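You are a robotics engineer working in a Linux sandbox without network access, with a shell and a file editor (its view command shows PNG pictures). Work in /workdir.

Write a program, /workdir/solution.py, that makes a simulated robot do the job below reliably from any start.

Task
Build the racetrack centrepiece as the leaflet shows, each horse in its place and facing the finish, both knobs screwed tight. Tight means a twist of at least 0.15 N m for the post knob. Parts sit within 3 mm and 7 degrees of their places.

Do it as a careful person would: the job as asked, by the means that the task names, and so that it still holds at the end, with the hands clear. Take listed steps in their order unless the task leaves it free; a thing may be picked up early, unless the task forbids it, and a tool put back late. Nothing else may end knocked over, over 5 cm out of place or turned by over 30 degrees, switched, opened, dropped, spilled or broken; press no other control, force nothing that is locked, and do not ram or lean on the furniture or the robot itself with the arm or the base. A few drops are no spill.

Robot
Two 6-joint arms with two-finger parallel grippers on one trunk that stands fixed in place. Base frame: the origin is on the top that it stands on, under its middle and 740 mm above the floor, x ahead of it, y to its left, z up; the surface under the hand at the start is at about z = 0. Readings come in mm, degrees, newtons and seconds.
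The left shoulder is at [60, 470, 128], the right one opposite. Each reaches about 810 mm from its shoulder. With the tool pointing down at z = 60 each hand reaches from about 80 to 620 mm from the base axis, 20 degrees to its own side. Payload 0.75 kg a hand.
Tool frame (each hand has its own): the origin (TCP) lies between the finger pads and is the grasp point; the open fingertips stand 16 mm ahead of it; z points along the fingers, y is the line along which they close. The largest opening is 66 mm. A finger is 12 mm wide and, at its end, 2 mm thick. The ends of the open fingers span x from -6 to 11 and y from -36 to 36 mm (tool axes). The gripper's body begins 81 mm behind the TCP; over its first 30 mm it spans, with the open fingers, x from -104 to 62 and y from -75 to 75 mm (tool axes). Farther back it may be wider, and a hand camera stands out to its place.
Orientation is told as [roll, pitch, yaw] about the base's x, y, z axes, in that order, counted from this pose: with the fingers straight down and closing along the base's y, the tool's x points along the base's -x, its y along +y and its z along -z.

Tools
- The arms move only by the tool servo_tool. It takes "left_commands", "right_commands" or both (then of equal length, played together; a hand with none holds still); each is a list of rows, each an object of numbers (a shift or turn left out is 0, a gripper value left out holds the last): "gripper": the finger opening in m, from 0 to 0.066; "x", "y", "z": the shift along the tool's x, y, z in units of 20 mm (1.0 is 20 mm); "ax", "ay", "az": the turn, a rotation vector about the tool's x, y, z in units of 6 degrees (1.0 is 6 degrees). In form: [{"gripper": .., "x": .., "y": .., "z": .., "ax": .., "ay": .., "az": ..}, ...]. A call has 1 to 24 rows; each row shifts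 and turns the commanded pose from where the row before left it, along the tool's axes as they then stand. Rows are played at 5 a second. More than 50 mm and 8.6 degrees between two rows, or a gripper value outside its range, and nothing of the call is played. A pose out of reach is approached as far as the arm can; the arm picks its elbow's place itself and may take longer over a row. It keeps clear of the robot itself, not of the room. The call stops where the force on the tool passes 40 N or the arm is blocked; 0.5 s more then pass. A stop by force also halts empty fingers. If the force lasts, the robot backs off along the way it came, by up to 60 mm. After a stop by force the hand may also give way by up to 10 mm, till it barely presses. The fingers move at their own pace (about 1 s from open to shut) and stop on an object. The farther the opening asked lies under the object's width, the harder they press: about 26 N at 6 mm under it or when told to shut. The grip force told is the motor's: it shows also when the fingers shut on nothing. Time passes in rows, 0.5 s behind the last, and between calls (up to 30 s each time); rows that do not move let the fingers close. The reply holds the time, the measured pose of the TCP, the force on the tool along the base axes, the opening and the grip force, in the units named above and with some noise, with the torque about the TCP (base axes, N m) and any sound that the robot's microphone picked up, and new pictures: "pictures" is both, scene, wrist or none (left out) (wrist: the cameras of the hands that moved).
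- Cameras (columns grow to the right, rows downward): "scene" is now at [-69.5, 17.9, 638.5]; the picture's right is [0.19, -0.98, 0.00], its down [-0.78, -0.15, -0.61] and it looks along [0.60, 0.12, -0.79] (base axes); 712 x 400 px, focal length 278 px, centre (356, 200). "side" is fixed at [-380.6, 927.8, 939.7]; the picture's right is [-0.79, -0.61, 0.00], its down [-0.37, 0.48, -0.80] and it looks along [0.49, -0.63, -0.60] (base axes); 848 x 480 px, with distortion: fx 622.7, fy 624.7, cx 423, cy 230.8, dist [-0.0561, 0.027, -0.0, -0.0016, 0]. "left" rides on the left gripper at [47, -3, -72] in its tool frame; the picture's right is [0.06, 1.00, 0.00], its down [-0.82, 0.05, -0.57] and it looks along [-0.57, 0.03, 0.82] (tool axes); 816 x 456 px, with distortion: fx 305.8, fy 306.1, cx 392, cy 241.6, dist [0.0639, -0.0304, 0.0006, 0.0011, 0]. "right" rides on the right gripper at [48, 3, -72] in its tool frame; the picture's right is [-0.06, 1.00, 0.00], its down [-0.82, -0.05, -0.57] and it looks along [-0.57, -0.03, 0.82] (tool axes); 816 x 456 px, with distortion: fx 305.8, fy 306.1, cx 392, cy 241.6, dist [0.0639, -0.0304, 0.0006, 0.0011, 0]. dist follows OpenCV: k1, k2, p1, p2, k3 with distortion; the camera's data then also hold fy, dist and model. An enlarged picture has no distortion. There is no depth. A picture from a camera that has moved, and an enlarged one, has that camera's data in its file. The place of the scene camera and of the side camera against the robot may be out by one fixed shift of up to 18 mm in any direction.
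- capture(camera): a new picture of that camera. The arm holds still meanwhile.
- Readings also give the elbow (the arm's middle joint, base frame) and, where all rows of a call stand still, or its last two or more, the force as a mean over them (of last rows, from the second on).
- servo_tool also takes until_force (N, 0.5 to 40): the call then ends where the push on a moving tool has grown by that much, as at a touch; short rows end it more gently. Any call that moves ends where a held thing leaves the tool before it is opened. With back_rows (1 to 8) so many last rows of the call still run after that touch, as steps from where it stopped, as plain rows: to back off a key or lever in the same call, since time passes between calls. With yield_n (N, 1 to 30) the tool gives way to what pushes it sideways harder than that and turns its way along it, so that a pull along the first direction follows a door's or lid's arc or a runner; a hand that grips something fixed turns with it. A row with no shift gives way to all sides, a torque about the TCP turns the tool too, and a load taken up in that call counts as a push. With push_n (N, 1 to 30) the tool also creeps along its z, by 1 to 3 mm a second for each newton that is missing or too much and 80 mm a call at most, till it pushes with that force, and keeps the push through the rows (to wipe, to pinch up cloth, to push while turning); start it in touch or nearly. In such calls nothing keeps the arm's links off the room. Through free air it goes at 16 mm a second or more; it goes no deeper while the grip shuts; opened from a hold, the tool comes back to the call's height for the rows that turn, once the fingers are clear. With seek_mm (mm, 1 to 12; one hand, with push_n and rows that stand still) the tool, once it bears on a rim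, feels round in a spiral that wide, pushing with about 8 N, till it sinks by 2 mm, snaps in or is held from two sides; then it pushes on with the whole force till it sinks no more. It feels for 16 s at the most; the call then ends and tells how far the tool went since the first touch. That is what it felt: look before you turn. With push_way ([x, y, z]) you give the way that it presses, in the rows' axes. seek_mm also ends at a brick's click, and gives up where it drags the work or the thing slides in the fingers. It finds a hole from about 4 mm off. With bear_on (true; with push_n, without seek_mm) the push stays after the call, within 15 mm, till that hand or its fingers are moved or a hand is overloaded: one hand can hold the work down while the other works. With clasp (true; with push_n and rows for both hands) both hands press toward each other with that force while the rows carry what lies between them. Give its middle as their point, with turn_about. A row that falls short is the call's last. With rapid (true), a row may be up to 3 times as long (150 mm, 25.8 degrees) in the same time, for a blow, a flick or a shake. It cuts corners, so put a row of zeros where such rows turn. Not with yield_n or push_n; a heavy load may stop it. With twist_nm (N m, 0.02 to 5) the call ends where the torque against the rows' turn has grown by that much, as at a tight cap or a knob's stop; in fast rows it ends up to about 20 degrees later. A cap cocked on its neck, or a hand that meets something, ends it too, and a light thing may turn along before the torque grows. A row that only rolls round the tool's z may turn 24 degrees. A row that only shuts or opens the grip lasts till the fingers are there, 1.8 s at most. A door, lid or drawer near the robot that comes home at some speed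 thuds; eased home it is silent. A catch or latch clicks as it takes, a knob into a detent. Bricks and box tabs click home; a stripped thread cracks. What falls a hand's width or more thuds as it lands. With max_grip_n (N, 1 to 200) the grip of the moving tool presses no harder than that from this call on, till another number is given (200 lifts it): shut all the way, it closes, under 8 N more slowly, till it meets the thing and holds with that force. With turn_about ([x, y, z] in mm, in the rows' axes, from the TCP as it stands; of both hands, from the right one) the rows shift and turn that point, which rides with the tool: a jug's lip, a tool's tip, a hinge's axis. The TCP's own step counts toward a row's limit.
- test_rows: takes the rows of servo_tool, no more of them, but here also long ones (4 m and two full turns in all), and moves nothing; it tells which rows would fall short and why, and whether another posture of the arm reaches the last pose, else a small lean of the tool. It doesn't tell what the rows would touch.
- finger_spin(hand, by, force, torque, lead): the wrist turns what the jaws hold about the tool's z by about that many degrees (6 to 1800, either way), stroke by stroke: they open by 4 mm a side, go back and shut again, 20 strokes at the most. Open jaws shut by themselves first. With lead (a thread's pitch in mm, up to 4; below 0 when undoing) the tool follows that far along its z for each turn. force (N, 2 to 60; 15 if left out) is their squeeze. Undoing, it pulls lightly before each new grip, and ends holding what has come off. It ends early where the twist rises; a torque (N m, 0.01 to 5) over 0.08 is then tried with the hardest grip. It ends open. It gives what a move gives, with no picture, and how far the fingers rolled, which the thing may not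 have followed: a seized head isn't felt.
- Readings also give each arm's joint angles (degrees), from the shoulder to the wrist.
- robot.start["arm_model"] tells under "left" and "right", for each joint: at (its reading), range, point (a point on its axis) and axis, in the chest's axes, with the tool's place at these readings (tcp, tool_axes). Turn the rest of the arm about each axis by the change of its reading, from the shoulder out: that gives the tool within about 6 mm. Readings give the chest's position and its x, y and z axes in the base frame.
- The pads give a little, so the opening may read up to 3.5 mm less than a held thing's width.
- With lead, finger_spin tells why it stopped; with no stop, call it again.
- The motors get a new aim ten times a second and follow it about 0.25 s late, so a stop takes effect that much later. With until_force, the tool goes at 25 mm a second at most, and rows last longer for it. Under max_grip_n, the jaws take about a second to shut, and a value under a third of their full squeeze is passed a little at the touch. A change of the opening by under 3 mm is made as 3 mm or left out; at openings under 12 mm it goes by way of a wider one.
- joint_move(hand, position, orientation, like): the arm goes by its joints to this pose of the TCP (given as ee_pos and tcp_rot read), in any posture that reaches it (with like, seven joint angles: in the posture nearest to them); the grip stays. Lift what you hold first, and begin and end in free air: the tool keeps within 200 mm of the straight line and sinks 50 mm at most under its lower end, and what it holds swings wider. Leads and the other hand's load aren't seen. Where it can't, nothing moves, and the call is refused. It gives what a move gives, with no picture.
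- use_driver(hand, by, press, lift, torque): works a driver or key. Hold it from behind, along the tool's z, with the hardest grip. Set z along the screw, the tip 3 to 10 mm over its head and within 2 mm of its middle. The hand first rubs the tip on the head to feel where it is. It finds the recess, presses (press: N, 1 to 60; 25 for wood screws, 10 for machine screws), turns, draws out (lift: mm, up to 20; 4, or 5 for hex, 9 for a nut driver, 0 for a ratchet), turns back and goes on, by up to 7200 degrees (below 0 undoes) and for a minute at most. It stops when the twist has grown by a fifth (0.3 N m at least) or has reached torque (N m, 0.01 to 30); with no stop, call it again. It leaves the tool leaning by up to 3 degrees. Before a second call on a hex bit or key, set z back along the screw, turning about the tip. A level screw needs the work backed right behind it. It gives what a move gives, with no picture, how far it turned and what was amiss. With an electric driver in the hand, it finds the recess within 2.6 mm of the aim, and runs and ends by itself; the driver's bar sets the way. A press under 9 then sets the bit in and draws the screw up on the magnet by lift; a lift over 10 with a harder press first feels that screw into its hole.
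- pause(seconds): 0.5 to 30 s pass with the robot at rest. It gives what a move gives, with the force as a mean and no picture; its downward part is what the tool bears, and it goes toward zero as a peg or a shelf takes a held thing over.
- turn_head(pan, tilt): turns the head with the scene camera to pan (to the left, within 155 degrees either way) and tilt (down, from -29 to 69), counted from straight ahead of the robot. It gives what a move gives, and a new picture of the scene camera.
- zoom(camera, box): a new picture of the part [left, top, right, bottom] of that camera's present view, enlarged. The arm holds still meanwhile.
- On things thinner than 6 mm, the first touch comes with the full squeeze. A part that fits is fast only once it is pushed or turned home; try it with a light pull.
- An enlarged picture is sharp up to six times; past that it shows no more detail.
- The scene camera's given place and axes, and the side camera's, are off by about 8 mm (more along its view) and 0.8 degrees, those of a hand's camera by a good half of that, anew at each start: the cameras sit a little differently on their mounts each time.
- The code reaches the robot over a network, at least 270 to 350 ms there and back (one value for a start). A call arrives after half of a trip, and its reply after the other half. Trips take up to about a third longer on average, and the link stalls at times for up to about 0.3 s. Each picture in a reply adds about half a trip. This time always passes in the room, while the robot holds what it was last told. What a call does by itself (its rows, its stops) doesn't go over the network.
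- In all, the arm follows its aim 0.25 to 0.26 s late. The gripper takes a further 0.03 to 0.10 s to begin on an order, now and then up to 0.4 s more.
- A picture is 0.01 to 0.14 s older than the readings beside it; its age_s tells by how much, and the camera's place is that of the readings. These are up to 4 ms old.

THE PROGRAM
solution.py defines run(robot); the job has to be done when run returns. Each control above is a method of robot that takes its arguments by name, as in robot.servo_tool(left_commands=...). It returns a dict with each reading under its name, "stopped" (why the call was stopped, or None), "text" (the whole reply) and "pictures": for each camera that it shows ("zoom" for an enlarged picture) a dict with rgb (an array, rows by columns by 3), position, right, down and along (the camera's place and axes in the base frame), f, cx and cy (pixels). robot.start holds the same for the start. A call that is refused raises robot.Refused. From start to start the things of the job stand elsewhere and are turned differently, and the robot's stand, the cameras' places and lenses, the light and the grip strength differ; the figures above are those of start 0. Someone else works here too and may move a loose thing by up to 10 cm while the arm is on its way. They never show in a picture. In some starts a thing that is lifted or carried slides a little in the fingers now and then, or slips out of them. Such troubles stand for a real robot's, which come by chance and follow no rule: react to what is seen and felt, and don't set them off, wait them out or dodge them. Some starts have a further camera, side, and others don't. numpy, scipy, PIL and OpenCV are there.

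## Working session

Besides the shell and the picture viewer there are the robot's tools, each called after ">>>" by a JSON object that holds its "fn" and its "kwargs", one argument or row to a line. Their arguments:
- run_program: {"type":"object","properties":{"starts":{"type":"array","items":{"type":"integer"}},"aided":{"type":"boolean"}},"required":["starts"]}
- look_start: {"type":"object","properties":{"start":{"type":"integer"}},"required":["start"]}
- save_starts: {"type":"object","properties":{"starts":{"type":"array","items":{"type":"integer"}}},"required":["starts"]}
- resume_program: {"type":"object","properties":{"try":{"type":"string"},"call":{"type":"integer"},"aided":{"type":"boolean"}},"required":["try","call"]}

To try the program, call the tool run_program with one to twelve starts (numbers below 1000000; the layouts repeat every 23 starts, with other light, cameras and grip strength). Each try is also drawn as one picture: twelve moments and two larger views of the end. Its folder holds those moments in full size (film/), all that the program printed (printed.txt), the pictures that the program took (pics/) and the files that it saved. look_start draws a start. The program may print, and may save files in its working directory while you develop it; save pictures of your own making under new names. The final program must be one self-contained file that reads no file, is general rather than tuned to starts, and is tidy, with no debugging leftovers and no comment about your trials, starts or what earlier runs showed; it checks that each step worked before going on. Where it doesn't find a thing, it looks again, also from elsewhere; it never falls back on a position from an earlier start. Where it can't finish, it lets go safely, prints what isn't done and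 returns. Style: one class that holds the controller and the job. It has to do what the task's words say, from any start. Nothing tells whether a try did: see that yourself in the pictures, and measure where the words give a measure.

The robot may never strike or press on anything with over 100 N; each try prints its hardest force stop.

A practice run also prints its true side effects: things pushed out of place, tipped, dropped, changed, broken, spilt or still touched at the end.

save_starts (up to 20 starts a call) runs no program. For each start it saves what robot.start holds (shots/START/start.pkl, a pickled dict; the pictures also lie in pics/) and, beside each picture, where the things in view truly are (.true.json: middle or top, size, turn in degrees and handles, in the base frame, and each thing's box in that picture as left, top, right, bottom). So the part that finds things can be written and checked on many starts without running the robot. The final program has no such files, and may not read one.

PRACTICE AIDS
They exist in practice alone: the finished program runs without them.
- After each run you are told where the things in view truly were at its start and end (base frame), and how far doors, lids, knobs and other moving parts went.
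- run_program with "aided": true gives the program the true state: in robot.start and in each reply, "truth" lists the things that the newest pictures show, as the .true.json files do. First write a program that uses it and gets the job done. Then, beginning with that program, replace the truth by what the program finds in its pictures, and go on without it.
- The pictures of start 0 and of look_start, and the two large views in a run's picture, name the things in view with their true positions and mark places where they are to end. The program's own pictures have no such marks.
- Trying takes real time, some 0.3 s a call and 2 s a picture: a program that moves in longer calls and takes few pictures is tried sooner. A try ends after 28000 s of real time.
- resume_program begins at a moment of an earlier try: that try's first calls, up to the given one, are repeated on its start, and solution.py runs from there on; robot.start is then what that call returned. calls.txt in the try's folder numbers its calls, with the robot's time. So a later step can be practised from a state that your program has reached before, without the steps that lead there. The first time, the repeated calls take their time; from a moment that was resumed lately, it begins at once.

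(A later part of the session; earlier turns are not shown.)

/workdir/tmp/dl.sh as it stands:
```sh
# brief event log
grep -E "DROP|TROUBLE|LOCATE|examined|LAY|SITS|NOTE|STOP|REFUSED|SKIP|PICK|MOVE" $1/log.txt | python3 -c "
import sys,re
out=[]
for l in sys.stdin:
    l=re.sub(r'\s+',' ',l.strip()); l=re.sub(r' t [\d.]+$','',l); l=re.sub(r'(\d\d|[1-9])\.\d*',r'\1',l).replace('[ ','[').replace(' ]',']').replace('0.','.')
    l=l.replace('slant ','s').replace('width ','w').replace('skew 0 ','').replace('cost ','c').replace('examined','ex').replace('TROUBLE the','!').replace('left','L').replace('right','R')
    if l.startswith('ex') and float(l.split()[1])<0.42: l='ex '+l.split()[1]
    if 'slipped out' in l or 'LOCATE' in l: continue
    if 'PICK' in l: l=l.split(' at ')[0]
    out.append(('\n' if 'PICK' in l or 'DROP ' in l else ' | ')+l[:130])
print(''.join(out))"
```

```bash
cd /workdir; bash tmp/dl.sh runs/031_start100 | tail -40; echo; echo ======; bash tmp/dl.sh runs/031_start103 | tail -60
```

```text
[41] PICK purple horse R s30 w13 c2 | [48] MOVE R c1 goal
[74] PICK yellow horse R s15 w13 c.5 | [81] MOVE R c.2 goal
[105] PICK blue horse R s15 w13 c.6 | [112] MOVE R c.4 goal
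[132] PICK red horse R s0 w13 c.1 | [139] MOVE R c.0 goal
[162] PICK fence L s8 w10 c.7 | [171] MOVE L c.7 goal
[195] PICK fence L s0 w10 c.2 | [203] MOVE L c.0 goal
[224] PICK fence L s0 w10 c.2 | [231] MOVE L c.1 goal
[251] PICK fence L s15 w10 c.9 | [258] MOVE L c.3 goal
[279] PICK bush R s0 w29 c4 | [288] MOVE R c4 [. -85 .]
[310] PICK bush L s4 w29 c.1 | [319] MOVE L c.1 goal
[340] PICK bush R s8 w29 c.2 | [349] MOVE R c.1 goal
[370] PICK podium R s15 w38 c4 | [373] ! podium is not where it was | ex .83 [.83 1 .] [634 -243 9 4 32 -13] | [393] TROUBLE no podium can be taken | ex .84 [.84 1 .] [634 -243 10 3 32 -13] | [413] TROUBLE no podium can be taken | ex .76 [.82 1 .06] [645 -245 25 146 -72 -44] | [433] TROUBLE no podium can be taken | ex .84 [.84 .99 .] [635 -244 9 3 32 -12] | [453] TROUBLE no podium can be taken | ex .85 [.85 1 .] [635 -243 9 4 32 -13] | [473] TROUBLE no podium can be taken | ex .62 [.62 1 .] [636 -242 9 3 32 -12] | [493] TROUBLE no podium can be taken | ex .86 [.86 1 .] [634 -243 8 3 32 -12]
[513] PICK podium R s46 w38 skew 33 c31 | [517] TROUBLE no podium can be taken | ex .79 [.85 1 .06] [634 -243 10 32 16 92] | [537] TROUBLE no podium can be taken | ex .70 [.7 1 .] [636 -242 8 3 32 -12] | [557] TROUBLE no podium can be taken | ex .58 [.58 .98 .] [638 -244 10 . . .] | [577] TROUBLE no podium can be taken | ex .86 [.86 .99 .] [635 -243 9 4 32 -14] | [597] TROUBLE no podium can be taken | ex .84 [.84 1 .] [635 -243 9 3 32 -13] | [617] TROUBLE no podium can be taken | ex .59 [.59 .99 .] [638 -243 9 . . .] | [637] TROUBLE no podium can be taken | ex .84 [.84 1 .] [634 -243 9 3 32 -12]
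[657] PICK podium R s46 w38 skew 33 c30 | [661] TROUBLE no podium can be taken | ex .85 [.85 1 .] [635 -243 9 4 32 -14] | [681] TROUBLE no podium can be taken | ex .58 [.58 .98 .] [638 -243 10 . . .] | [701] TROUBLE no podium can be taken | ex .67 [.73 .99 .06] [633 -243 12 -33 25 -114] | [721] TROUBLE no podium can be taken | ex .86 [.86 1 .] [635 -243 9 3 32 -13] | [741] TROUBLE no podium can be taken | ex .59 [.67 1 .06] [643 -245 21 33 -160 -16] | [761] TROUBLE no podium can be taken | ex .80 [.86 1 .06] [644 -246 27 48 -142 -22] | [781] TROUBLE no podium can be taken | ex .84 [.84 1 .] [635 -243 9 4 32 -14] | [801] TROUBLE no podium can be taken | ex .82 [.82 1 .] [635 -243 10 3 32 -13] | [821] TROUBLE no podium can be taken | ex .85 [.85 .99 .] [634 -243 9 3 32 -13] | [841] TROUBLE no podium can be taken | ex .86 [.86 1 .] [634 -242 9 3 32 -13] | [861] TROUBLE no podium can be taken | ex .71 [.71 1 .] [637 -241 7 3 32 -13] | [881] TROUBLE no podium can be taken | ex .71 [.71 1 .] [637 -241 7 3 32 -13] | [901] TROUBLE no podium can be taken | ex .83 [.83 .99 .] [635 -243 9 4 32 -14] | [921] TROUBLE no podium can be taken | ex .85 [.85 .99 .] [635 -243 9 4 32 -13] | [941] TROUBLE no podium can be taken | ex .86 [.86 1 .] [635 -243 9 4 32 -13] | [961] TROUBLE no podium can be taken | ex .84 [.84 .99 .] [635 -243 9 4 32 -14] | [981] TROUBLE no podium can be taken

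======

[40] PICK purple horse L s30 w13 c1 | [47] MOVE L c1 goal
[73] PICK yellow horse R s45 w13 c5 | [82] MOVE R c2 goal
[102] PICK blue horse L s15 w13 c.9 | [112] MOVE L c.3 goal
[132] PICK red horse R s30 w13 c1 | [141] MOVE R c.6 goal
[162] PICK fence L s8 w10 c.6 | [171] MOVE L c.7 goal
[191] PICK fence L s0 w10 c.3 | [198] MOVE L c.1 goal
[218] PICK fence L s4 w10 c.4 | [225] MOVE L c.2 goal
[245] PICK fence L s15 w10 c.9 | [253] MOVE L c.5 goal
[278] PICK bush R s4 w29 c4 | [287] MOVE R c4 [. -85 .]
[314] PICK bush L s0 w29 c.0 | [323] MOVE L c.1 goal
[344] PICK bush R s23 w23 c5 | [354] MOVE R c6 handover | [368] MOVE L c.2 goal
[389] PICK podium R s15 w38 c4
[394] PICK podium R s33 w38 c7 | [401] MOVE R c5 handover | [415] MOVE L c.0 goal | [436] ! podium does not sit | ex .90 [.88 .93 .69 .] [483 182 19 . . 12]
[459] PICK podium L s0 w38 c.0 | [466] MOVE L c.0 goal | [475] ! podium does not sit | ex .89 [.86 .92 .71 .] [482 183 19 . . .]
[498] PICK podium L s0 w38 c.0 | [505] MOVE L c.4 goal | [514] ! podium does not sit | ex .89 [.86 .91 .6 .] [483 184 19 -. -. -93]
[537] PICK podium L s0 w38 c.0 | [543] MOVE L c.5 goal | [552] ! podium does not sit | ex .87 [.86 .88 .72 .] [482 184 17 . . .]
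[575] PICK podium L s0 w38 c.1 | [582] MOVE L c.2 goal | ex .76 [.64 .91 .73 .83 .] [486 670 -2 . . .]
[626] PICK trophy L s0 w26 c.0 | [633] MOVE L c.1 goal | REFUSED joint_move it found no way there; nothing moved | STOP 692 servo_tool stopped in row 9 (L hand): the force on the tool passed its limit at 48 N (the readings are from after the sto | REFUSED joint_move it found no way there; nothing moved | STOP 696 servo_tool stopped in row 22 (L hand): the force on the tool passed its limit at 48 N (the readings are from after the st | REFUSED joint_move it found no way there; nothing moved | STOP 700 servo_tool stopped in row 21 (L hand): the force on the tool passed its limit at 50 N (the readings are from after the st | REFUSED joint_move it found no way there; nothing moved | STOP 704 servo_tool stopped in row 21 (L hand): the force on the tool passed its limit at 49 N (the readings are from after the st | STOP 708 servo_tool stopped in row 12 (L hand): the force on the tool passed its limit at 48 N (the readings are from after the st | [713] ! board is not where it was | [721] LAY DOWN L [150 56 19 -116 -116 -20] | ex .81 [.78 .8 .86 .43 .] [468 262 20 . . .] | [750] TROUBLE no podium can be taken | ex .79 [.8 .79 .59 .] [469 264 20 . . .] | [773] TROUBLE no podium can be taken | ex .82 [.78 .83 .87 .44 .] [469 262 19 . . 12] | [800] TROUBLE no podium can be taken | ex .82 [.78 .81 .88 .45 .] [468 263 19 . . 12] | [827] TROUBLE no podium can be taken | ex .85 [.87 .82 .48 .] [468 262 19 . . 12] | [850] TROUBLE no podium can be taken | ex .85 [.86 .84 .43 .] [469 262 19 . . .] | [873] TROUBLE no podium can be taken | ex .83 [.79 .84 .88 .43 .] [468 262 19 . . 12] | [900] TROUBLE no podium can be taken | ex .80 [.76 .91 .38 .] [469 262 19 . . 12] | [923] TROUBLE no podium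 can be taken | ex .79 [.75 .91 .36 .] [469 262 19 . . 12] | [946] TROUBLE no podium can be taken | ex .83 [.88 .79 .49 .] [468 262 19 . . 12] | [969] TROUBLE no podium can be taken | ex .83 [.8 .83 .87 .44 .] [468 263 19 . . 12] | [996] TROUBLE no podium can be taken | ex .85 [.8 .85 .88 .45 .] [468 263 18 . . 12] | [1023] TROUBLE no podium can be taken | ex .85 [.88 .83 .5 .] [469 262 19 . . 12] | [1046] TROUBLE no podium can be taken | ex .82 [.8 .79 .88 .46 .] [468 262 19 . . 12] | [1073] TROUBLE no podium can be taken | ex .83 [.8 .84 .87 .46 .] [469 262 20 . . 12] | [1100] TROUBLE no podium can be taken | ex .84 [.8 .84 .87 .45 .] [468 262 19 . . 12] | [1127] TROUBLE no podium can be taken | ex .85 [.88 .83 .47 .] [468 262 19 . . 12] | [1150] TROUBLE no podium can be taken | ex .83 [.79 .81 .91 .43 .] [468 262 19 . . 12] | [1177] TROUBLE no podium can be taken | ex .85 [.87 .84 .51 .] [468 262 19 . . 12] | [1200] TROUBLE no podium can be taken | ex .84 [.87 .81 .48 .] [469 262 19 . . 12] | [1223] TROUBLE no podium can be taken | ex .86 [.88 .84 .47 .] [468 262 19 . . 12] | [1246] TROUBLE no podium can be taken | ex .86 [.87 .83 .99 .49 .] [468 262 19 . . 12] | [1272] TROUBLE no podium can be taken | ex .85 [.84 .86 .45 .] [469 263 19 . . .] | [1295] TROUBLE no podium can be taken | ex .82 [.76 .8 .94 .44 .] [468 263 18 . . 12] | [1322] TROUBLE no podium can be taken | ex .86 [.87 .86 .48 .] [468 263 19 . . 12] | [1345] TROUBLE no podium can be taken | ex .85 [.88 .83 .5 .] [468 262 19 . . 12] | [1368] TROUBLE no podium can be taken
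```

```bash
cd /workdir && for s in 92 93 94 95 96 97 98 99 101 102; do echo "== $s"; grep -E "TROUBLE|STOP|REFUSED|LAY|NOTE" runs/031_start$s/log.txt | cut -c1-140; done
```

```text
== 92
[455] TROUBLE the trophy is not where it was
== 93
== 94
== 95
STOP 304 joint_move stopped (left hand): the held thing left the tool; the commanded pose is now the measured one
[308] TROUBLE the bush slipped out
  REFUSED joint_move it found no way there; nothing moved
  REFUSED joint_move it found no way there; nothing moved
  REFUSED joint_move it found no way there; nothing moved
[886] TROUBLE the fingers landed on the knob
== 96
[384] TROUBLE the right arm does not reach
== 97
STOP 229 servo_tool stopped in row 17 (left hand): the held thing left the tool; the commanded pose is now the measured one
[230] TROUBLE the fence slipped out
[305] TROUBLE no fence can be taken
STOP 424 servo_tool stopped in row 8 (right hand): the held thing left the tool; the commanded pose is now the measured one
[425] TROUBLE the bush slipped out
[800] TROUBLE the banner does not sit
STOP 868 servo_tool stopped in row 7 (left hand): the held thing left the tool; the commanded pose is now the measured one
[869] TROUBLE the knob slipped out
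[1107] TROUBLE the knob was missed
== 98
[348] TROUBLE the podium is not where it was
[797] LAY DOWN left [ 469.49  449.81   20.73    0.   -175.      0.  ]
== 99
== 101
== 102
  REFUSED joint_move it found no way there; nothing moved
```

View /workdir/runs/031_start103/film.png

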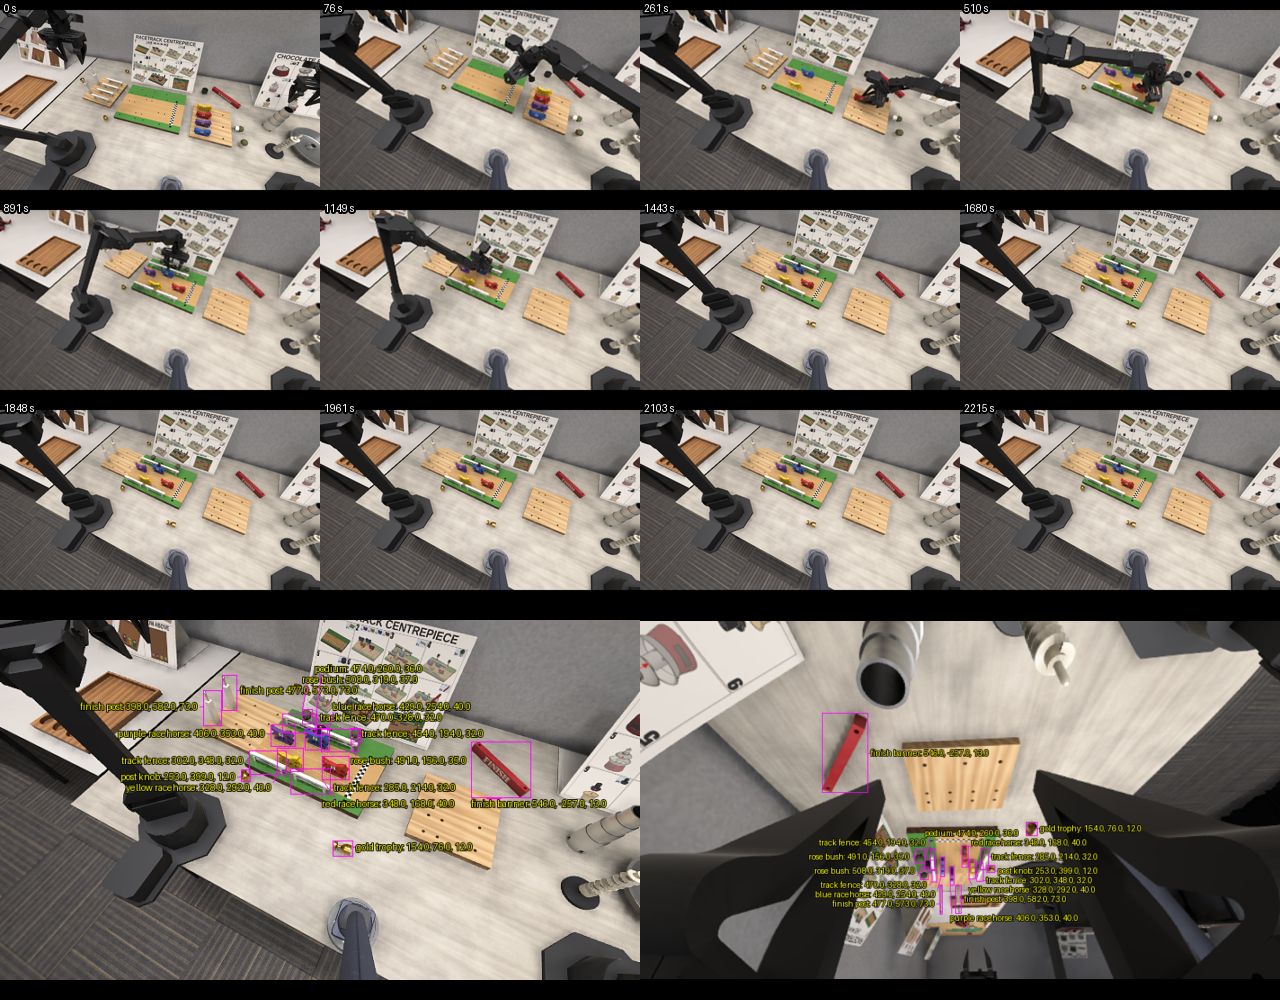

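```bash
cd /workdir && cat src/50_hold.py src/30_plan.py
```

```text
    # ------------------------------------------------------------ choosing grasps and stations

    def hold_costs(self, hand, world, tools, widths, lift, leeway=0.0):
        """How awkward it is to come to each of these tool frames, to stand there and to rise from it."""
        slant = angle_between(tools[:, :3, 2], (0, 0, -1))
        stages = [self.inverse(hand, poses) for poses in (tools, tools @ shift(z=-APPROACH), shift(z=lift + HOVER) @ tools)]
        cost = np.max([self.strain(hand, joints) for joints in stages], 0) + (slant / 40) ** 2
        cost += np.degrees(np.arcsin(np.abs(tools[:, 2, 1]).clip(0, 1))) / 20
        with np.errstate(invalid="ignore"):
            cost[(slant > 65) | (np.ptp(stages, axis=0).max(1) > 60)] = np.inf
        for width in np.unique(widths):
            rooms = []
            for joints in stages:
                live = np.flatnonzero(np.isfinite(cost) & (widths == width))
                if len(live):
                    room = np.full((len(cost), 5), np.inf)
                    room[live] = self.clearances(hand, world, joints[live], width + 12)
                    cost[np.any(room < LEAST_ROOM * (1 - leeway) - leeway, 1)] = np.inf
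                    rooms.append(room)
            if rooms:
                lack = np.maximum(GOOD_ROOM - np.min(rooms, 0), 0) / (GOOD_ROOM - LEAST_ROOM)
                cost += 2 * np.sum(lack ** 2, 1)
        failed = [tool for who, tool in self.failed if who == hand]
        for tool in failed:
            near = (norm(tools[:, :3, 3] - tool[:3, 3], axis=1) < 20) & (np.einsum("nij,ij->n", tools[:, :3, :3], tool[:3, :3]) > 2.8)
            cost[near] += 6
        return cost

    def grasp_costs(self, hand, part, place, grasps, widths, leeway=0.0):
        """For each twist of a part at a place and each of these grasps: how awkward it is for a hand."""
        tools = (self.pose_of(place) @ part.kind.symmetry)[:, None] @ grasps
        slant = angle_between(grasps[:, :3, 2], (0, 0, -1))
        cost = np.tile(np.where(slant < 16 + 5 * leeway, slant / 2, np.inf) if place.screwed else 0 * slant, (len(tools), 1))
        cost += norm(carry(grasps, [(0, 0, 11)])[:, 0, ::2] - part.kind.holds[0][:2], axis=1) / 50 + 8 * (widths > 45)
        live = np.isfinite(cost)
        cost[live] += self.hold_costs(hand, self.world(hand, [part], other_parked=True), tools[live],
                                      np.broadcast_to(widths, cost.shape)[live], place.lift, leeway)
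        if place.screwed:
            blocked = np.maximum.accumulate([np.roll(np.isinf(cost), ahead, 0) for ahead in range(1, 15)])
            cost += 2 * blocked.mean(0)
        return cost

    def grasp_table(self, part, place, skew=np.eye(4), leeway=0.0):
        """The costs of all of a part's grasps at a place, by hand, twist and grasp."""
        return np.array([self.grasp_costs(hand, part, place, part.kind.grasps @ skew, part.kind.widths, leeway) for hand in HANDS])

    def room_for(self, part, poses, floors=()):
        """How far a part in each of these poses would be from everything else."""
        shapes = self.lying_about([part]) + self.fixtures() + [(SURROUNDINGS, self.bench), *floors]
        solids = np.concatenate([shape.bulk @ inv(pose) for shape, pose in shapes])
        return gaps(solids, poses, [skin(block(*zip(part.kind.shape.corners.min(0), part.kind.shape.corners.max(0))))])

    def table_spots(self, part, rest, yaws):
        """Free places on the table that are handy for both arms, or for one."""
        spots = np.stack(np.meshgrid(np.arange(90, 560, 30), np.arange(-450, 451, 30), 0), -1).reshape(-1, 3)
        spots = spots[carry(inv(self.bench), spots)[:, 1] > WORK_Y[0] + 90]
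        spans = np.array([norm(spots[:, :2] - self.arm[hand].shoulder[:2], axis=1) for hand in HANDS])
        places = []
        for yaw in yaws:
            poses = frame(turn(2, yaw), spots) @ resting(part.kind, rest, (0, 0), 0)
            room = self.room_for(part, poses, self.floors()[1:])
            for awkward in (spans.max(0), *np.abs(spans - 420)):
                places.append(poses[np.argmin(awkward + 6 * (60 - room) + 1000 * (room < 22))])
        return [Record(pose=pose, lift=0.0, plugged=False, screwed=False) for pose in places]

    def stations(self, part):
        """Where a part can be stood up to be taken again; a peg that would stick in a round hole goes into a post's socket."""
        kind = part.kind
        if kind.foot == 0:
            return self.table_spots(part, np.eye(3), [0] if kind.round else range(0, 180, 30))
        like = KINDS["post"] if kind.snug else kind
        fitting = [self.place_of(step) for step in STEPS if np.array_equal(KINDS[step[0]].feet, like.feet)]
        return [place for place in fitting if self.room_for(part, self.pose_of(place)[None])[0] > 4]

    def place_of(self, step):
        name, point, yaw = step
        return Record(pose=frame(turn(2, yaw), point), lift=KINDS[name].sink, plugged=True, screwed=name == "knob")

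    def pose_of(self, place):
        """A place in the base frame; those on the board go with it."""
        return self.board @ place.pose if place.plugged else place.pose

    def prospects(self, part, goal, thorough):
        """What it costs to get a part to its goal: from each place on the way, and from each hand and grasp.

        A knob should be taken to its stud from where it stood upright, as only then is its axis well known."""
        places = [goal] + (self.stations(part) if thorough else [])
        tables = np.array([self.grasp_table(part, place).min(1) for place in places])
        onward = np.full(len(places), ASKEW_COST * goal.screwed)
        held = tables[0] + onward[0]
        for _ in range(4 * thorough):
            onward[1:] = (tables[1:] + np.minimum(held, tables[0])).min((1, 2)) + STATION_COST
            held = np.minimum((tables + onward[:, None, None]).min(0),
                              (swap_table(part.name) + held[::-1, None]).min(2) + HANDOVER_COST)
        return Record(places=places, onward=onward, held=held, upright=np.minimum(held, tables[0]))

    def plan_pick(self, part, goal):
        """The hand and its tool frame on a part that begin the handiest way to a goal, or None.

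        A loose part that the fingers cannot meet squarely is taken askew, and rolls into line as they shut."""
        upright = part.pose[2, 2] > 0.99
        sunk = self.floor_at(part.pose[:3, 3]) - carry(part.pose, part.kind.shape.corners)[:, 2].min()
        seated = part.plugged or any(self.sits(part, step, 12) for step in STEPS)
        lift = part.kind.sink if seated else max(float(sunk), 0) * upright
        place = Record(pose=part.pose, lift=lift, plugged=False, screwed=False)
        off = (part.pose - self.pose_of(goal))[:3, 3]
        wedged = part.kind.snug and norm(off[:2]) < 6 and off[2] < PEG - 3
        for leeway, angles in ((0, [0]), (0.7, [0] if lift > 4 else [0, 12, -12, 24, -24, 33, -33])):
            skews = shift(z=12) @ frame(turn(0, angles)) @ frame(origin=np.outer(12 + np.abs(angles) / 8, (0, 0, -1)))
            here = np.array([self.grasp_table(part, place, skew, leeway) + abs(angle) / 6 for skew, angle in zip(skews, angles)])
            for thorough in (False, True):
                prospects = self.prospects(part, goal, thorough)
                totals = here + (prospects.upright if upright else prospects.held)[:, None]
                if totals.min() < 1.5 * STATION_COST:
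                    break
            for best in np.argsort(totals, None)[:min(np.isfinite(totals).sum(), 60)]:
                skew, side, twist, grasp = np.unravel_index(best, totals.shape)
                hand, tool = HANDS[side], part.pose @ part.kind.symmetry[twist] @ part.kind.grasps[grasp] @ skews[skew]
                nearer = shift(*(4 - 4 * leeway) * unit((self.arm[hand].shoulder - tool[:3, 3])[:2])) @ tool
                if self.permitted(hand, np.array([nearer @ shift(z=-APPROACH), nearer])):
                    return Record(part=part, hand=hand, tool=tool, width=part.kind.widths[grasp], lift=lift,
                                  cost=totals.flat[best], skew=skews[skew], wedged=wedged)
        return None

    def plan_carry(self, hand, goal):
        """What a hand had best do with what it holds: set it at a place, or meet the other hand; None if neither."""
        held = self.arm[hand].held
        part, grasp = held.part, inv(held.in_hand)
        options = []
        for thorough in (False, True):
            prospects = self.prospects(part, goal, thorough)
            prospects.onward[0] *= not held.stood
            for place, onward in zip(prospects.places, prospects.onward):
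                costs = self.grasp_costs(hand, part, place, grasp[None], held.width, 0.7)[:, 0]
                options.append(Record(cost=costs.min() + onward, place=place, twist=part.kind.symmetry[costs.argmin()]))
            if options[0].cost < 1.5 * STATION_COST:
                return options[0]
        costs = swap_costs(part.kind, grasp, held.width) + prospects.held[HANDS.index(OTHER[hand])] + HANDOVER_COST
        for twist, choice in zip(*np.unravel_index(np.argsort(costs, None)[:12], costs.shape)):
            taker = part.kind.symmetry[twist] @ part.kind.grasps[choice]
            if costs[twist, choice] < min(option.cost for option in options):
                cost, posture = self.meeting(hand, held.in_hand @ taker)
                options.append(Record(cost=costs[twist, choice] + cost / 3, place=None, posture=posture, taker=taker,
                                      width=part.kind.widths[choice]))
        best = min(options, key=lambda option: option.cost)
        return best if np.isfinite(best.cost) else None

    def meeting(self, hand, taker):
        """The cost and the giving arm's posture for a handover in which the other tool stands at this frame of its own."""
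        held, other = self.arm[hand].held, OTHER[hand]
        across, up = unit((0, 0, 1) - taker[:3, 2]) * np.sign(self.arm[other].shoulder[1]), -unit((0, 0, 1) + taker[:3, 2])
        pitch, roll, yaw, *point = np.random.default_rng(0).uniform((-45, -35, -55, 170, -180, 110), (45, 35, 55, 430, 180, 340), (5000, 6)).T
        givers = frame(turn(2, yaw) @ turn(0, roll) @ turn(1, pitch) @ np.array([np.cross(across, up), across, up]), np.transpose(point))
        stages = [(who, self.inverse(who, tools @ shift(z=-back)))
                  for who, tools in ((hand, givers), (other, givers @ taker)) for back in (0, APPROACH)]
        cost = sum(self.strain(who, joints) for who, joints in stages) / 2 + point[2] / 150
        order = np.argsort(cost)[:min(np.isfinite(cost).sum(), 150)]
        for who, joints in stages:
            if len(order):
                load = carry(held.in_hand, held.part.kind.shape.corners) if who == hand else None
                room = self.clearances(who, self.world(who, other_parked=True), joints[order], 50, load)
                order = order[np.all(room > (35, 25, 30, 25, 10), 1)]
        return (cost[order[0]], stages[0][1][order[0]]) if len(order) else (np.inf, None)
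    # ------------------------------------------------------------ keeping clear

    def arm_shapes(self, hand):
        """The arm as it stands, as (shape, pose) pairs."""
        arm = self.arm[hand]
        elbow, wrist, tool = self.links(hand, self.joints(hand))
        shapes = [(PALM_SHAPE, tool), (fingers(round(self.opening(hand))), tool)]
        for start, end, shape in ((arm.shoulder, elbow, UPPER_ARM), (elbow, wrist, FOREARM)):
            x, y = unit(end - start), unit(np.cross((0, 0, 1), wrist - arm.shoulder))
            shapes.append((shape, frame(np.c_[x, y, np.cross(x, y)], start)))
        return shapes

    def floors(self):
        return [(TABLE, np.eye(4)), (BOARD, self.board)] + [(TRAY.shape, tray) for tray in self.trays]

    def fixtures(self):
        return ([(LEAFLET, self.leaflet), (POLE, np.eye(4))]
                + [(ARM_BASE, shift(*self.arm[hand].shoulder[:2])) for hand in HANDS])

    def lying_about(self, without=()):
        return [(part.kind.shape, part.pose) for part in self.parts
                if part.pose is not None and not any(part is other for other in without)]

    def world(self, hand, without=(), other_parked=False):
        """The planes of all that this hand has to keep clear of."""
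        def planes(shapes):
            return np.concatenate([shape.bulk @ inv(pose) for shape, pose in shapes])

        loose = self.lying_about(without) + [(SURROUNDINGS, self.bench)]
        other = [] if other_parked else self.arm_shapes(OTHER[hand])
        own_base = [(KEEP_OUT, shift(*self.arm[hand].shoulder[:2]))]
        return Record(floors=planes(self.floors()), things=planes(loose + self.fixtures() + other + own_base),
                      by_links=planes(loose + self.fixtures()[:2] + other))

    def clearances(self, hand, world, joints, opening, load=None):
        """Columns: fingers to floors, fingers to things, palm and links to floors, to things, to the arm itself."""
        arm = self.arm[hand]
        elbow, wrist, tool = self.links(hand, joints)
        tips = fingers(round(opening)).skins + ([] if load is None else [load])
        balls = np.linspace(np.broadcast_to(arm.shoulder, elbow.shape), elbow, 7)[2:], np.linspace(elbow, wrist, 7)[1:]
        links = (np.concatenate(balls) @ world.by_links[..., :3].reshape(-1, 3).T + world.by_links[..., 3].ravel())
        links = links.reshape(links.shape[:2] + world.by_links.shape[:2]).max(3).min((0, 2)) - 38
        corners = carry(tool, np.concatenate([PALM[0], PALM[2], PALM[3]]))
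        own = []
        for start, end, radius in ((arm.shoulder, elbow, 36), (elbow, wrist, 24)):
            start, axis = np.broadcast_to(start, end.shape)[:, None], (end - start)[:, None]
            share = np.clip(np.sum((corners - start) * axis, -1) / np.sum(axis * axis, -1), 0, 1)
            own.append(norm(corners - start - share[..., None] * axis, axis=-1).min(1) - radius)
        return np.stack([gaps(world.floors, tool, tips, 80.0), gaps(world.things, tool, tips),
                         gaps(world.floors, tool, PALM_SKIN),
                         np.minimum(gaps(world.things, tool, PALM_SKIN), links), np.min(own, 0)], 1)

    def strain(self, hand, joints):
        """How awkward a posture is; inf where the arm cannot be trusted to take it."""
        arm = self.arm[hand]
        joints = np.asarray(joints, float)
        motors = joints - arm.offsets
        fold = motors[..., 2] - arm.bend
        low, high = arm.limits + [[25], [-25]] * np.array([1, 0.2, 0.3, 3.2, 0.1, 0.2])
        with np.errstate(invalid="ignore"):
            fine = np.all((motors > low) & (motors < high), -1) & (motors[..., 4] > 20) & (fold > 17)
        cost = ((np.maximum(45 - fold, 0) / 20) ** 2 + (np.maximum(np.abs(motors[..., 4] - 75) - 30, 0) / 20) ** 2
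                + (motors[..., 3] / 75) ** 2 + (motors[..., 5] / 220) ** 2 + (np.maximum(fold - 140, 0) / 20) ** 2)
        return np.where(fine, cost, np.inf)

    def raised(self, hand, joints, height):
        """The posture with the tool that much higher, drawn in as far as the arm needs."""
        arm = self.arm[hand]
        pose = shift(z=height) @ self.forward(hand, joints)
        wrist = pose[:3, 3] - pose[:3, 2] * arm.hand - arm.shoulder
        longest = max(580, norm(wrist - (0, 0, height)))
        excess = max(norm(wrist[:2]) - np.sqrt(max(longest ** 2 - wrist[2] ** 2, 0)), 0)
        return self.inverse(hand, shift(*(-excess * unit(wrist[:2]))) @ pose)

    def route(self, hand, goal, world, opening, load=None):
        """Waypoints of joint angles that lead to the goal with as much room to spare as can be had, or None."""
        start = self.joints(hand)
        ends = self.clearances(hand, world, np.array([start, goal]), opening, load)
        places = self.forward(hand, np.array([start, goal]))[:, :3, 3]
        scale = np.array([9, 8, 6, 2.5, 3, 1.5])
        known = {}

        def is_free(a, b, growth):
            key = a.tobytes() + b.tobytes()
            if key not in known:
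                steps = np.linspace(a, b, int(norm((b - a) * scale) / 18) + 2)
                known[key] = (norm(self.forward(hand, steps)[:, None, :3, 3] - places, axis=2),
                              self.clearances(hand, world, steps, opening, load))
            away, room = known[key]
            eased = np.minimum(ends - 2, 0.7 * ends)[None] + growth * np.maximum(away - 25, 0)[..., None]
            return np.all(room > np.minimum(eased.min(1), np.array([200, 125, 230, 125, 27]) * growth))

        def options(joints):
            poses = [self.raised(hand, joints, height) for height in (35, 70, 120, 190, 270)]
            poses += [self.inverse(hand, self.forward(hand, joints) @ shift(z=-back)) for back in (60, 130)]
            return [[]] + [[q] for q in poses if np.isfinite(self.strain(hand, q))]

        middles = [[]]
        for waist, roll in ((start, start), (goal, goal), ((start + goal) / 2,) * 2, (start, goal), (goal, start)):
            for reach, height in ((330, 260), (330, 380), (460, 300)):
                middle = self.inverse(hand, self.tool_frame(hand, self.arm[hand].shoulder * (1, 1, 0) + (reach, 0, height), 15))
                middles.append([np.r_[waist[0], middle[1:5], roll[5]]])
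        paths = [[start, *a, *m, *b, goal] for a, m, b in product(options(start), middles, options(goal))]
        paths.sort(key=lambda path: norm(np.diff(path, axis=0) * scale, axis=1).sum() + 20 * len(path))
        for growth, path in product((0.22, 0.12, 0.05), paths):
            if all(is_free(a, b, growth) for a, b in zip(path, path[1:])):
                print("  route", growth, len(path)) if growth < 0.2 else 0  #D
                return path[1:]
        return None

    def travel(self, hand, goal, opening=None):
        """Takes the hand, with what it holds, through free air to a posture."""
        held = self.arm[hand].held
        width = max(self.opening(hand), opening or 0)
        load = None if held is None else carry(held.in_hand, held.part.kind.shape.corners)
        path = self.route(hand, goal, self.world(hand, [held.part] if held else []), width, load)
        if path is None:
            raise Trouble(f"no free way for the {hand} arm")
        if self.swing(hand, *path, grip=opening)["stopped"]:
            raise Trouble(f"the {hand} arm was stopped on its way")
        self.restart_command(hand, goal)

    def close_view(self, point, distance, earlier=()):
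        """A hand camera's view of a point, clear of the fingers and from another side than earlier views; or None."""
        bearing, slant, roll = (grid.ravel() for grid in np.meshgrid(np.arange(0, 360, 30), (12, 30, 48), np.arange(0, 360, 45)))
        rays = turn(2, bearing) @ turn(1, -slant) @ turn(2, roll) @ TOOL_DOWN
        cameras = frame(rays @ turn(1, 18), point - distance * rays[..., 2])
        fresh = in_sight(point + (0, 0, 8), cameras[:, :3, 3], [(*thing, 0.0) for thing in self.lying_about() + self.fixtures()])
        for view in earlier:
            fresh &= angle_between(rays[..., 2], point - view.pose[:3, 3]) > 38
        options = []
        for hand in HANDS:
            joints = self.inverse(hand, cameras @ shift(*-self.arm[hand].mount[:3, 3]))
            cost = self.strain(hand, joints) + slant / 50 + np.abs(joints - self.joints(hand)).max(1) / 100
            live = np.flatnonzero(fresh & np.isfinite(cost))
            if len(live):
                room = self.clearances(hand, self.world(hand, other_parked=True), joints[live], WIDEST)
                options += [(cost[k], hand, joints[k]) for k in live[np.all(room > (55, 25, 55, 25, 10), 1)]]
        if not options:
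            return None
        _, hand, joints = min(options, key=lambda option: option[0])
        self.park(OTHER[hand])
        self.travel(hand, joints, WIDEST)
        return self.wrist_view(hand)
```

```bash
cd /workdir && cat src/60_move.py
```

```text
    # ------------------------------------------------------------ taking a part

    def opening_for(self, hand, part, tool, width):
        """As wide an opening round a part as the things next to it allow."""
        world = self.world(hand, [part], other_parked=True)
        joints = self.inverse(hand, np.array([tool, tool @ shift(z=-15)]))
        rooms = [self.clearances(hand, world, joints, width + extra)[:, 1].min() for extra in (24, 20, 16, 12)]
        return min(width + 24 - 4 * int(np.argmax(np.minimum(rooms, 5) - 0.1 * np.arange(4))), WIDEST)

    def look_at(self, part, view):
        """Brings a resting part's pose up to date from a fresh view; tells whether it is still there."""
        fit = self.fit_resting(part.kind, part.pose, [(view, self.screens(view, [part]))], 3.5, passes=4)
        print(f"  look {part.name} {fit.score:.2f} {fit.share:.2f}", amount(inv(part.pose) @ fit.pose))  #D
        if fit.score < 0.6 or part.kind.round or part.pose[2, 2] < 0.99:
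            fit = self.search(part.kind, view, carry(part.pose, part.kind.centre), without=[part], guesses=[fit.pose])[0]
            rivals = [rival for name in {other.name for other in self.lookalikes(part) if not part.examined}
                      for rival in self.search(KINDS[name], view, fit.centre, 15, [part])]
            print("  search %.2f" % fit.score, amount(inv(part.pose) @ fit.pose).round(), [round(rival.score, 2) for rival in rivals])  #D
            least = 0.58 if part.kind.paint == "gold" and not part.examined else 0.45
            if fit.score < least or any(rival.score > fit.score for rival in rivals):
                return False
        part.pose = fit.pose
        return True

    def settle_on(self, hand, tool, spots, tolerance, tries):
        """Nudges the hand until spots in its frame stand, seen from above, where a tool frame has them."""
        for attempt in range(tries + 1):
            gap = carry(self.tool(hand), spots) - carry(tool, spots)
            miss, height = norm(gap[:, :2], axis=1).max(), gap[:, 2].mean()
            print("  settle", gap.mean(0), "%.2f" % miss)  #D
            if attempt == tries or (miss < tolerance and abs(height) < 2.5):
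                return
            self.nudge(hand, tool)

    def close_on(self, hand, part, tool, width):
        """Runs the open fingers in to a tool frame on a part and shuts them."""
        opening = self.opening(hand)
        above = tool @ shift(z=-0.55 * APPROACH)
        path = np.r_[self.line(hand, self.tool(hand), above), self.line(hand, above, tool)]
        self.swing(hand, *path, speed=14, spin=4, rest=1)
        if (inv(tool) @ self.tool(hand))[2, 3] < -5:
            self.back_off(hand)
            self.failed.append((hand, tool))
            raise Trouble(f"the fingers landed on the {part.name}", lost=part)
        self.settle_on(hand, tool, [(0, 0, 12)], 1.6, 2)
        slack = amount(inv(self.tool(hand)) @ tool) * (1, 0, 1, 0, 1, 0)
        self.grip(hand, 0)
        print("  grip %.1f of %.0f" % (self.opening(hand), width))  #D
        if not width - 6.5 < self.opening(hand) < width + 3:
            self.grip(hand, opening)
            self.back_off(hand)
            self.failed.append((hand, tool))
            raise Trouble(f"the {part.name} was missed", lost=part)
        self.arm[hand].held = Record(part=part, in_hand=motion(slack) @ inv(tool) @ part.pose, width=width, stood=False)
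        self.forget(part)

    def pick(self, plan):
        """Takes a part as planned, unless a look at it shows that the plan no longer fits.

        One that is wedged halfway into its seat is only gripped, as a pull would lift the board."""
        hand, part = plan.hand, plan.part
        grasp = inv(part.pose) @ plan.tool
        opening = self.opening_for(hand, part, plan.tool, plan.width)
        self.travel(hand, self.inverse(hand, plan.tool @ shift(z=-APPROACH)), opening)
        if not self.look_at(part, self.wrist_view(hand)):
            self.failed.append((hand, plan.tool))
            raise Trouble(f"the {part.name} is not where it was", lost=part)
        variants = part.pose @ part.kind.symmetry @ grasp
        changes = norm(amount(inv(plan.tool) @ variants), axis=1)
        tool = variants[changes.argmin()]
        cost = self.hold_costs(hand, self.world(hand, [part]), tool[None], np.array([plan.width]), plan.lift, 1.0)
        if changes.min() < 18 and np.isfinite(cost[0]):
            self.close_on(hand, part, tool, plan.width)
            held = self.arm[hand].held
            held.in_hand, held.stood = plan.skew @ held.in_hand, part.last[2, 2] > 0.99
            if not plan.wedged:
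                self.glide(hand, shift(z=plan.lift + HOVER) @ tool)
            self.fit_held(hand, [self.wrist_view(hand)])

    def hand_over(self, hand, move):
        """Passes the held part to the other hand."""
        held, other = self.arm[hand].held, OTHER[hand]
        part = held.part
        self.travel(hand, move.posture)
        self.fit_held(hand, [self.wrist_view(hand)])
        part.pose = self.tool(hand) @ held.in_hand
        try:
            self.travel(other, self.inverse(other, part.pose @ move.taker @ shift(z=-APPROACH)), move.width + HANDOVER_SLACK)
            view = self.wrist_view(other)
            self.check_hold(hand)
            looks = [(view, self.screens(view, [part]))]
            fit = max((fit_shape(part.kind.shape, part.pose @ shift(*aside), looks, (3, 3, 3, 1.5, 1.5, 1.5), passes=4)
                       for aside in np.r_[np.zeros((1, 3)), 6 * np.eye(3), -6 * np.eye(3)]), key=lambda fit: fit.score)
            print("  taker %.2f" % fit.score, fit.scores, amount(inv(part.pose @ move.taker) @ fit.pose @ move.taker), fit.spread)  #D
            part.pose = fit.pose
            self.close_on(other, part, part.pose @ move.taker, move.width)
        finally:
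            part.pose = None
        self.release(hand, held.width + HANDOVER_SLACK)
        self.check_hold(other)
        self.park(hand)
        self.fit_held(other, [self.wrist_view(other)])

    def back_off(self, hand, distance=APPROACH, **options):
        return self.glide(hand, self.tool(hand) @ shift(z=-distance), speed=18, **options)

    # ------------------------------------------------------------ setting a part down

    def move_board(self, pose):
        for part in self.parts:
            if part.plugged:
                part.pose = pose @ inv(self.board) @ part.pose
        self.board = pose

    def follow_board(self):
        """Keeps up with the board, should it have been moved."""
        def best_fit(starts):
            view = self.zoom("scene", carry(self.board, BOARD.corners))
            looks, pivot, fits = [(view, self.screens(view))], shift(*carry(self.board, BOARD.middle)), []
            for pose in pivot @ motion(starts) @ inv(pivot) @ self.board:
                fit = fit_together([(GRASS, pose), (MOUTHS, pose)], looks, (4, 4, 0, 0, 0, 1), pivot, 4, 500)
                fits.append(Record(score=fit.score, pose=fit.move @ pose))
            return max(fits, key=lambda fit: fit.score)

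        before, fit = self.board, best_fit(np.zeros((1, 6)))
        print("  board %.2f" % fit.score, amount(inv(self.board) @ fit.pose))  #D
        if fit.score < 0.5 and (guess := self.rough_board(self.scene_view(self.call("capture", camera="scene"), "scene"))) is not None:
            self.move_board(shift(z=before[2, 3] - guess[2, 3]) @ guess)
            again = best_fit([(x, y, 0, 0, 0, yaw) for x, y, yaw in product((-15, 0, 15), (-15, 0, 15), (-4, 0, 4))])
            fit = max(fit, again, key=lambda fit: fit.score)
        self.move_board(fit.pose if fit.score > 0.4 else before)

    def view_error(self, view, place, far):
        """The motion that takes a place to where a view finds it, by the things round it; None if it does not."""
        near = self.pose_of(place)[:3, 3]
        built = [part for part in self.parts if part.plugged and norm((part.pose[:3, 3] - near)[:2]) < 110]
        if place.screwed:
            marks, sway = [(part.kind.shape, part.pose) for part in built if part.name == "banner"], (2.5, 2.5, 1, 0.7, 0.7, 0.8)
        else:
            marks, sway = [(GRASS, self.board), (MOUTHS, self.board)], (1.5, 1.5, 1, 0.2, 0.2, 0.3)
            marks += [(part.kind.shape, part.pose) for part in built if part.name != "banner"]
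        pivot = frame(view.pose[:3, :3] if far else np.eye(3), near)
        looks = [(view, self.screens(view))]
        fit = max((fit_together(marks, looks, np.r_[(slack, slack, 1), sway[3:]] if far else sway, pivot, 4, 500)
                   for slack in ((1.5, 4) if far else (0,))), key=lambda fit: fit.score)
        print("  error %.2f" % fit.score, fit.scores, amount(inv(pivot) @ fit.move @ pivot), fit.spread[:3])  #D
        return fit.move if fit.score > 0.3 else None

    def views_round(self, hand, points, place):
        """Views of some points from this hand, the head and the other hand, all tied to where this hand finds a place."""
        views, error = [self.wrist_view(hand)], np.eye(4)
        if place.plugged:
            far = [self.zoom(camera, points) for camera in ("scene", OTHER[hand])]
            found = self.view_error(views[0], place, False)
            seen = found is not None
            error = found if seen else error
            for view in far:
                found = self.view_error(view, place, True)
                if found is not None:
                    view.pose = error @ inv(found) @ view.pose
                    views.append(view)
            if len(views) == 1 and not seen:
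                raise Trouble("the board is not where it was")
        return views, error

    def fit_held(self, hand, views):
        """Measures how the part sits in the fingers, between which it may have slid or swung."""
        held, tool = self.arm[hand].held, self.tool(hand)
        looks = [(view, self.screens(view, [held.part])) for view in views]
        shape, pivot = held.part.kind.shape, tool @ shift(z=10)
        best = None
        for _ in range(3):
            fits = [fit_shape(shape, pivot @ motion(slip) @ shift(z=-10) @ held.in_hand, looks, (3, 1, 3, 2, 4, 1), pivot, passes=4)
                    for slip in SLIPS]
            fit = fits[np.argmax([fit.score for fit in fits] - np.abs(SLIPS) @ (0.0015, 0, 0.0015, 0, 0.003, 0))]
            slip = amount(inv(pivot) @ fit.pose @ inv(tool @ held.in_hand) @ pivot)
            print("  held %.2f" % fit.score, fit.scores, slip, fit.spread)  #D
            if best and fit.score < best.score + 0.08:
                break
            best, held.in_hand = fit, inv(tool) @ fit.pose
            if norm(slip) < 9:
                break
        return best.score

    def sight(self, hand, place, twist):
        """Measures the held part afresh; gives the pose that it has to reach, as this hand finds it."""
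        held = self.arm[hand].held
        part = held.part
        part.pose = self.tool(hand) @ held.in_hand
        points = np.concatenate([carry(pose, part.kind.shape.corners) for pose in (part.pose, self.pose_of(place))])
        views, error = self.views_round(hand, points, place)
        part.pose = None
        self.check_hold(hand)
        self.fit_held(hand, views)
        if part.name == "banner":
            pose = self.tool(hand) @ held.in_hand
            if (turned := right_way_up(pose, [(view, self.screens(view)) for view in views])) is not pose:
                held.in_hand = inv(self.tool(hand)) @ turned
                raise Trouble("the banner is upside down")
        seat = error @ self.pose_of(place)
        if place.screwed:
            screen = [(part.kind.shape, self.tool(hand) @ held.in_hand, 1.0)]
            looks = [(view, self.screens(view, self.parts) + screen) for view in views]
            stud = fit_shape(STUD, seat, looks, (0.7, 0.7, 0, 0, 0, 0), count=60)
            print("  stud %.2f" % stud.score, stud.scores, (stud.pose - seat)[:3, 3], stud.spread[:2])  #D
            seat = stud.pose
        return seat @ twist

    def feet_off(self, hand, target):
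        """How far the held part's feet are from a pose: the worst miss sideways, the least and the greatest height."""
        held = self.arm[hand].held
        gap = carry(self.tool(hand) @ held.in_hand, held.part.kind.feet) - carry(target, held.part.kind.feet)
        return norm(gap[:, :2], axis=1).max(), gap[:, 2].min(), gap[:, 2].max()

    def dip(self, hand, place, target, attempt):
        """Lines the held part up just over its seat and lowers it a little way in; later attempts aim round about."""
        held = self.arm[hand].held
        lowest = self.feet_off(hand, target)[1]
        if lowest < place.lift + 2:
            self.glide(hand, shift(z=place.lift + 4 - lowest) @ self.tool(hand), speed=6)
        aside = turn(2, 137.5 * attempt) @ (0.3 * np.sqrt(max(attempt - 1, 0)), 0, 0)
        above = shift(*aside[:2], place.lift + 2.5) @ target @ inv(held.in_hand)
        if norm(amount(inv(self.tool(hand)) @ above)) > 16:
            self.glide(hand, shift(z=5) @ above, speed=8)
        self.nudge(hand, above)
        self.settle_on(hand, above, carry(held.in_hand, held.part.kind.feet), 0.5 if held.part.name in ("post", "knob") else 0.9, 3)
        self.glide(hand, shift(z=-7) @ above, speed=3.5, rest=1)
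        print("  dip", (self.tool(hand) @ held.in_hand - target)[:3, 3], self.reading[hand + "_force"])  #D

    def bear_down(self, hand, tools, force):
        """Presses straight down while the tool goes through these frames, and eases off again."""
        path = self.inverse(hand, shift(z=-1) @ tools)
        levers = np.degrees(self.forward(hand, path[:, None] + np.eye(6)) - self.forward(hand, path)[:, None])[..., 2, 3] / 1000
        self.follow(hand, path - force * np.minimum(np.arange(1, len(path) + 1) / 3, 1)[:, None] * levers / STIFFNESS)
        print("  press", force, len(tools), (self.tool(hand) - tools[0])[:3, 3], self.reading[hand + "_force"])  #D
        self.nudge(hand, self.tool(hand))

    def press(self, hand, force):
        """Presses the held part home, a round one with a turn to and fro."""
        held, tool = self.arm[hand].held, self.tool(hand)
        axis = shift(*(tool @ held.in_hand)[:3, 3])
        angles = 20 * np.r_[0, 0, 0, np.sin(np.linspace(0, 2 * np.pi, 17))] if held.part.kind.round else np.zeros(5)
        angles = angles[(np.abs(angles) < 1) | self.free_angles(hand, held.part, axis, inv(axis) @ tool, angles, held.width)]
        self.bear_down(hand, axis @ frame(turn(2, -angles)) @ inv(axis) @ tool, force)

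    def tamp(self, part):
        """Presses on the middle of a part's top with shut fingers."""
        top = part.pose @ shift(z=part.kind.shape.corners[:, 2].max())
        attitudes = turn(2, np.arange(0, 360, 90))[:, None] @ turn(1, (0, -12, 12)) @ TOOL_DOWN
        tools = top @ frame(attitudes.reshape(-1, 3, 3)) @ shift(z=-FINGERTIPS)
        costs = np.array([self.hold_costs(hand, self.world(hand, [part], other_parked=True), tools, np.zeros(len(tools)), 0)
                          for hand in HANDS])
        if np.isinf(costs.min()):
            raise Trouble(f"no hand can press on the {part.name}")
        side, choice = np.unravel_index(costs.argmin(), costs.shape)
        hand, tool = HANDS[side], tools[choice]
        self.park(OTHER[hand])
        self.travel(hand, self.inverse(hand, tool @ shift(z=-APPROACH)), 0)
        self.glide(hand, shift(z=4) @ tool)
        self.settle_on(hand, shift(z=4) @ tool, [(0, 0, FINGERTIPS)], 1.5, 2)
        self.glide(hand, shift(z=-1) @ tool, speed=4, rest=1)
        self.bear_down(hand, np.array([tool] * 5), 8)
        self.back_off(hand, rest=1)

    def insert(self, hand, place, twist):
        """Brings the held part home into its seat, looking after each move at how it stands."""
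        held = self.arm[hand].held
        home = 1.2 + THREAD * place.screwed
        snug = held.part.kind.snug
        dips = pushes = 0
        while dips < 10:
            target = self.sight(hand, place, twist)
            miss, _, height = self.feet_off(hand, target)
            print("  [%d] OFF miss %.2f height %.2f" % (self.ncall, miss, height), amount(inv(target) @ self.tool(hand) @ held.in_hand))  #D
            askew = snug and angle_between((self.tool(hand) @ held.in_hand)[:3, 2], target[:3, 2]) > 4
            entry = 0.4 if snug and miss < 1.2 and not pushes else 2
            if height > max(place.lift - entry, home) or miss > (6 if height < home else 3):
                self.dip(hand, place, target, dips)
                dips, pushes = dips + 1, 0
            elif height < home and not askew or pushes == 4:
                return
            elif pushes or snug:
                pushes += 1
                if askew:
                    self.nudge(hand, shift(z=height) @ target @ inv(held.in_hand))
                self.press(hand, 4 * pushes + 7 * snug)
            else:
                pushes += 1
                self.glide(hand, shift(z=-2.5) @ target @ inv(held.in_hand), speed=5, rest=1)
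                print("  push", (self.tool(hand) @ held.in_hand - target)[:3, 3], self.reading[hand + "_force"])  #D
        raise Trouble(f"the {held.part.name} does not go in")

    def release(self, hand, opening, distance=APPROACH):
        self.arm[hand].held = None
        self.grip(hand, opening)
        self.back_off(hand, distance, rest=1)

    def check_seat(self, hand, part, place, pose, tolerance):
        """Looks whether a part that a hand has just left stands in a pose."""
        part.pose = pose
        views, error = self.views_round(hand, carry(pose, part.kind.shape.corners), place)
        looks = [(view, self.screens(view, [part])) for view in views]
        fit = fit_shape(part.kind.shape, error @ pose, looks, (1.5, 1.5, 2, 2, 2, 1.5), passes=4)
        off = amount(inv(error @ pose) @ fit.pose)
        print("  put %.2f" % fit.score, fit.scores, off)  #D
        if fit.score < 0.4 or (place.plugged and (norm(off[:2]) > 4 or off[2] > tolerance or norm(off[3:5]) > 6)):
            raise Trouble(f"the {part.name} does not sit", lost=part)
        part.plugged = place.plugged
        if part.name == "banner" and place.plugged:
            part.pose = inv(error) @ fit.pose

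    def put(self, hand, place, twist):
        """Sets the held part at a place and checks that it sits there."""
        held = self.arm[hand].held
        part = held.part
        self.follow_board()
        above = self.inverse(hand, shift(z=place.lift + HOVER) @ self.pose_of(place) @ twist @ inv(held.in_hand))
        miss, _, height = self.feet_off(hand, self.pose_of(place) @ twist)
        if miss > 6 or height > place.lift:
            self.travel(hand, above)
        if place.plugged:
            try:
                self.insert(hand, place, twist)
            except Trouble:
                self.glide(hand, shift(z=self.forward(hand, above)[2, 3] - self.tool(hand)[2, 3]) @ self.tool(hand))
                raise
        else:
            self.glide(hand, shift(z=-2) @ self.sight(hand, place, twist) @ inv(held.in_hand), speed=5, rest=1)
        if place.screwed:
            self.catch_thread(hand)
        opening = self.opening_for(hand, part, self.tool(hand), held.width) - 4
        self.release(hand, opening, 28 if place.screwed else APPROACH)
        self.check_seat(hand, part, place, shift(z=(THREAD - 0.5) * place.screwed) @ self.pose_of(place) @ twist, 2.2 + place.screwed)

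    def lay_down(self, hand):
        """Lays the held part on a free spot of the table, as nearly as can be in a way in which it rests."""
        held = self.arm[hand].held
        part, kind = held.part, held.part.kind
        tilts = np.arange(-40, 41, 5)
        attitudes = turn(1, tilts) @ TOOL_DOWN @ held.in_hand[:3, :3]
        ups = (np.array(kind.rests)[:, None] @ kind.symmetry[:, :3, :3])[:, :, 2].reshape(-1, 3)
        attitude = attitudes[np.argmin(angle_between(attitudes[:, None, 2], ups).min(1) + np.abs(tilts) / 2)]
        tools = np.array([place.pose for place in self.table_spots(part, attitude, range(0, 360, 30))]) @ inv(held.in_hand)
        tools = shift(z=max(3 - carry(tools[0], fingers(held.width + 12).corners)[:, 2].min(), 0)) @ tools
        costs = self.hold_costs(hand, self.world(hand), tools, np.full(len(tools), held.width), 0, 0.7)
        if np.isinf(costs.min()):
            raise Trouble(f"there is no room to lay the {part.name} down")
        tool = tools[costs.argmin()]
        print(f"[{self.ncall}] LAY DOWN", hand, amount(tool))  #D
        self.travel(hand, self.inverse(hand, shift(z=HOVER) @ tool))
        self.glide(hand, tool, speed=5, rest=1)
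        part.last = tool @ held.in_hand
        self.release(hand, held.width + 20)
```

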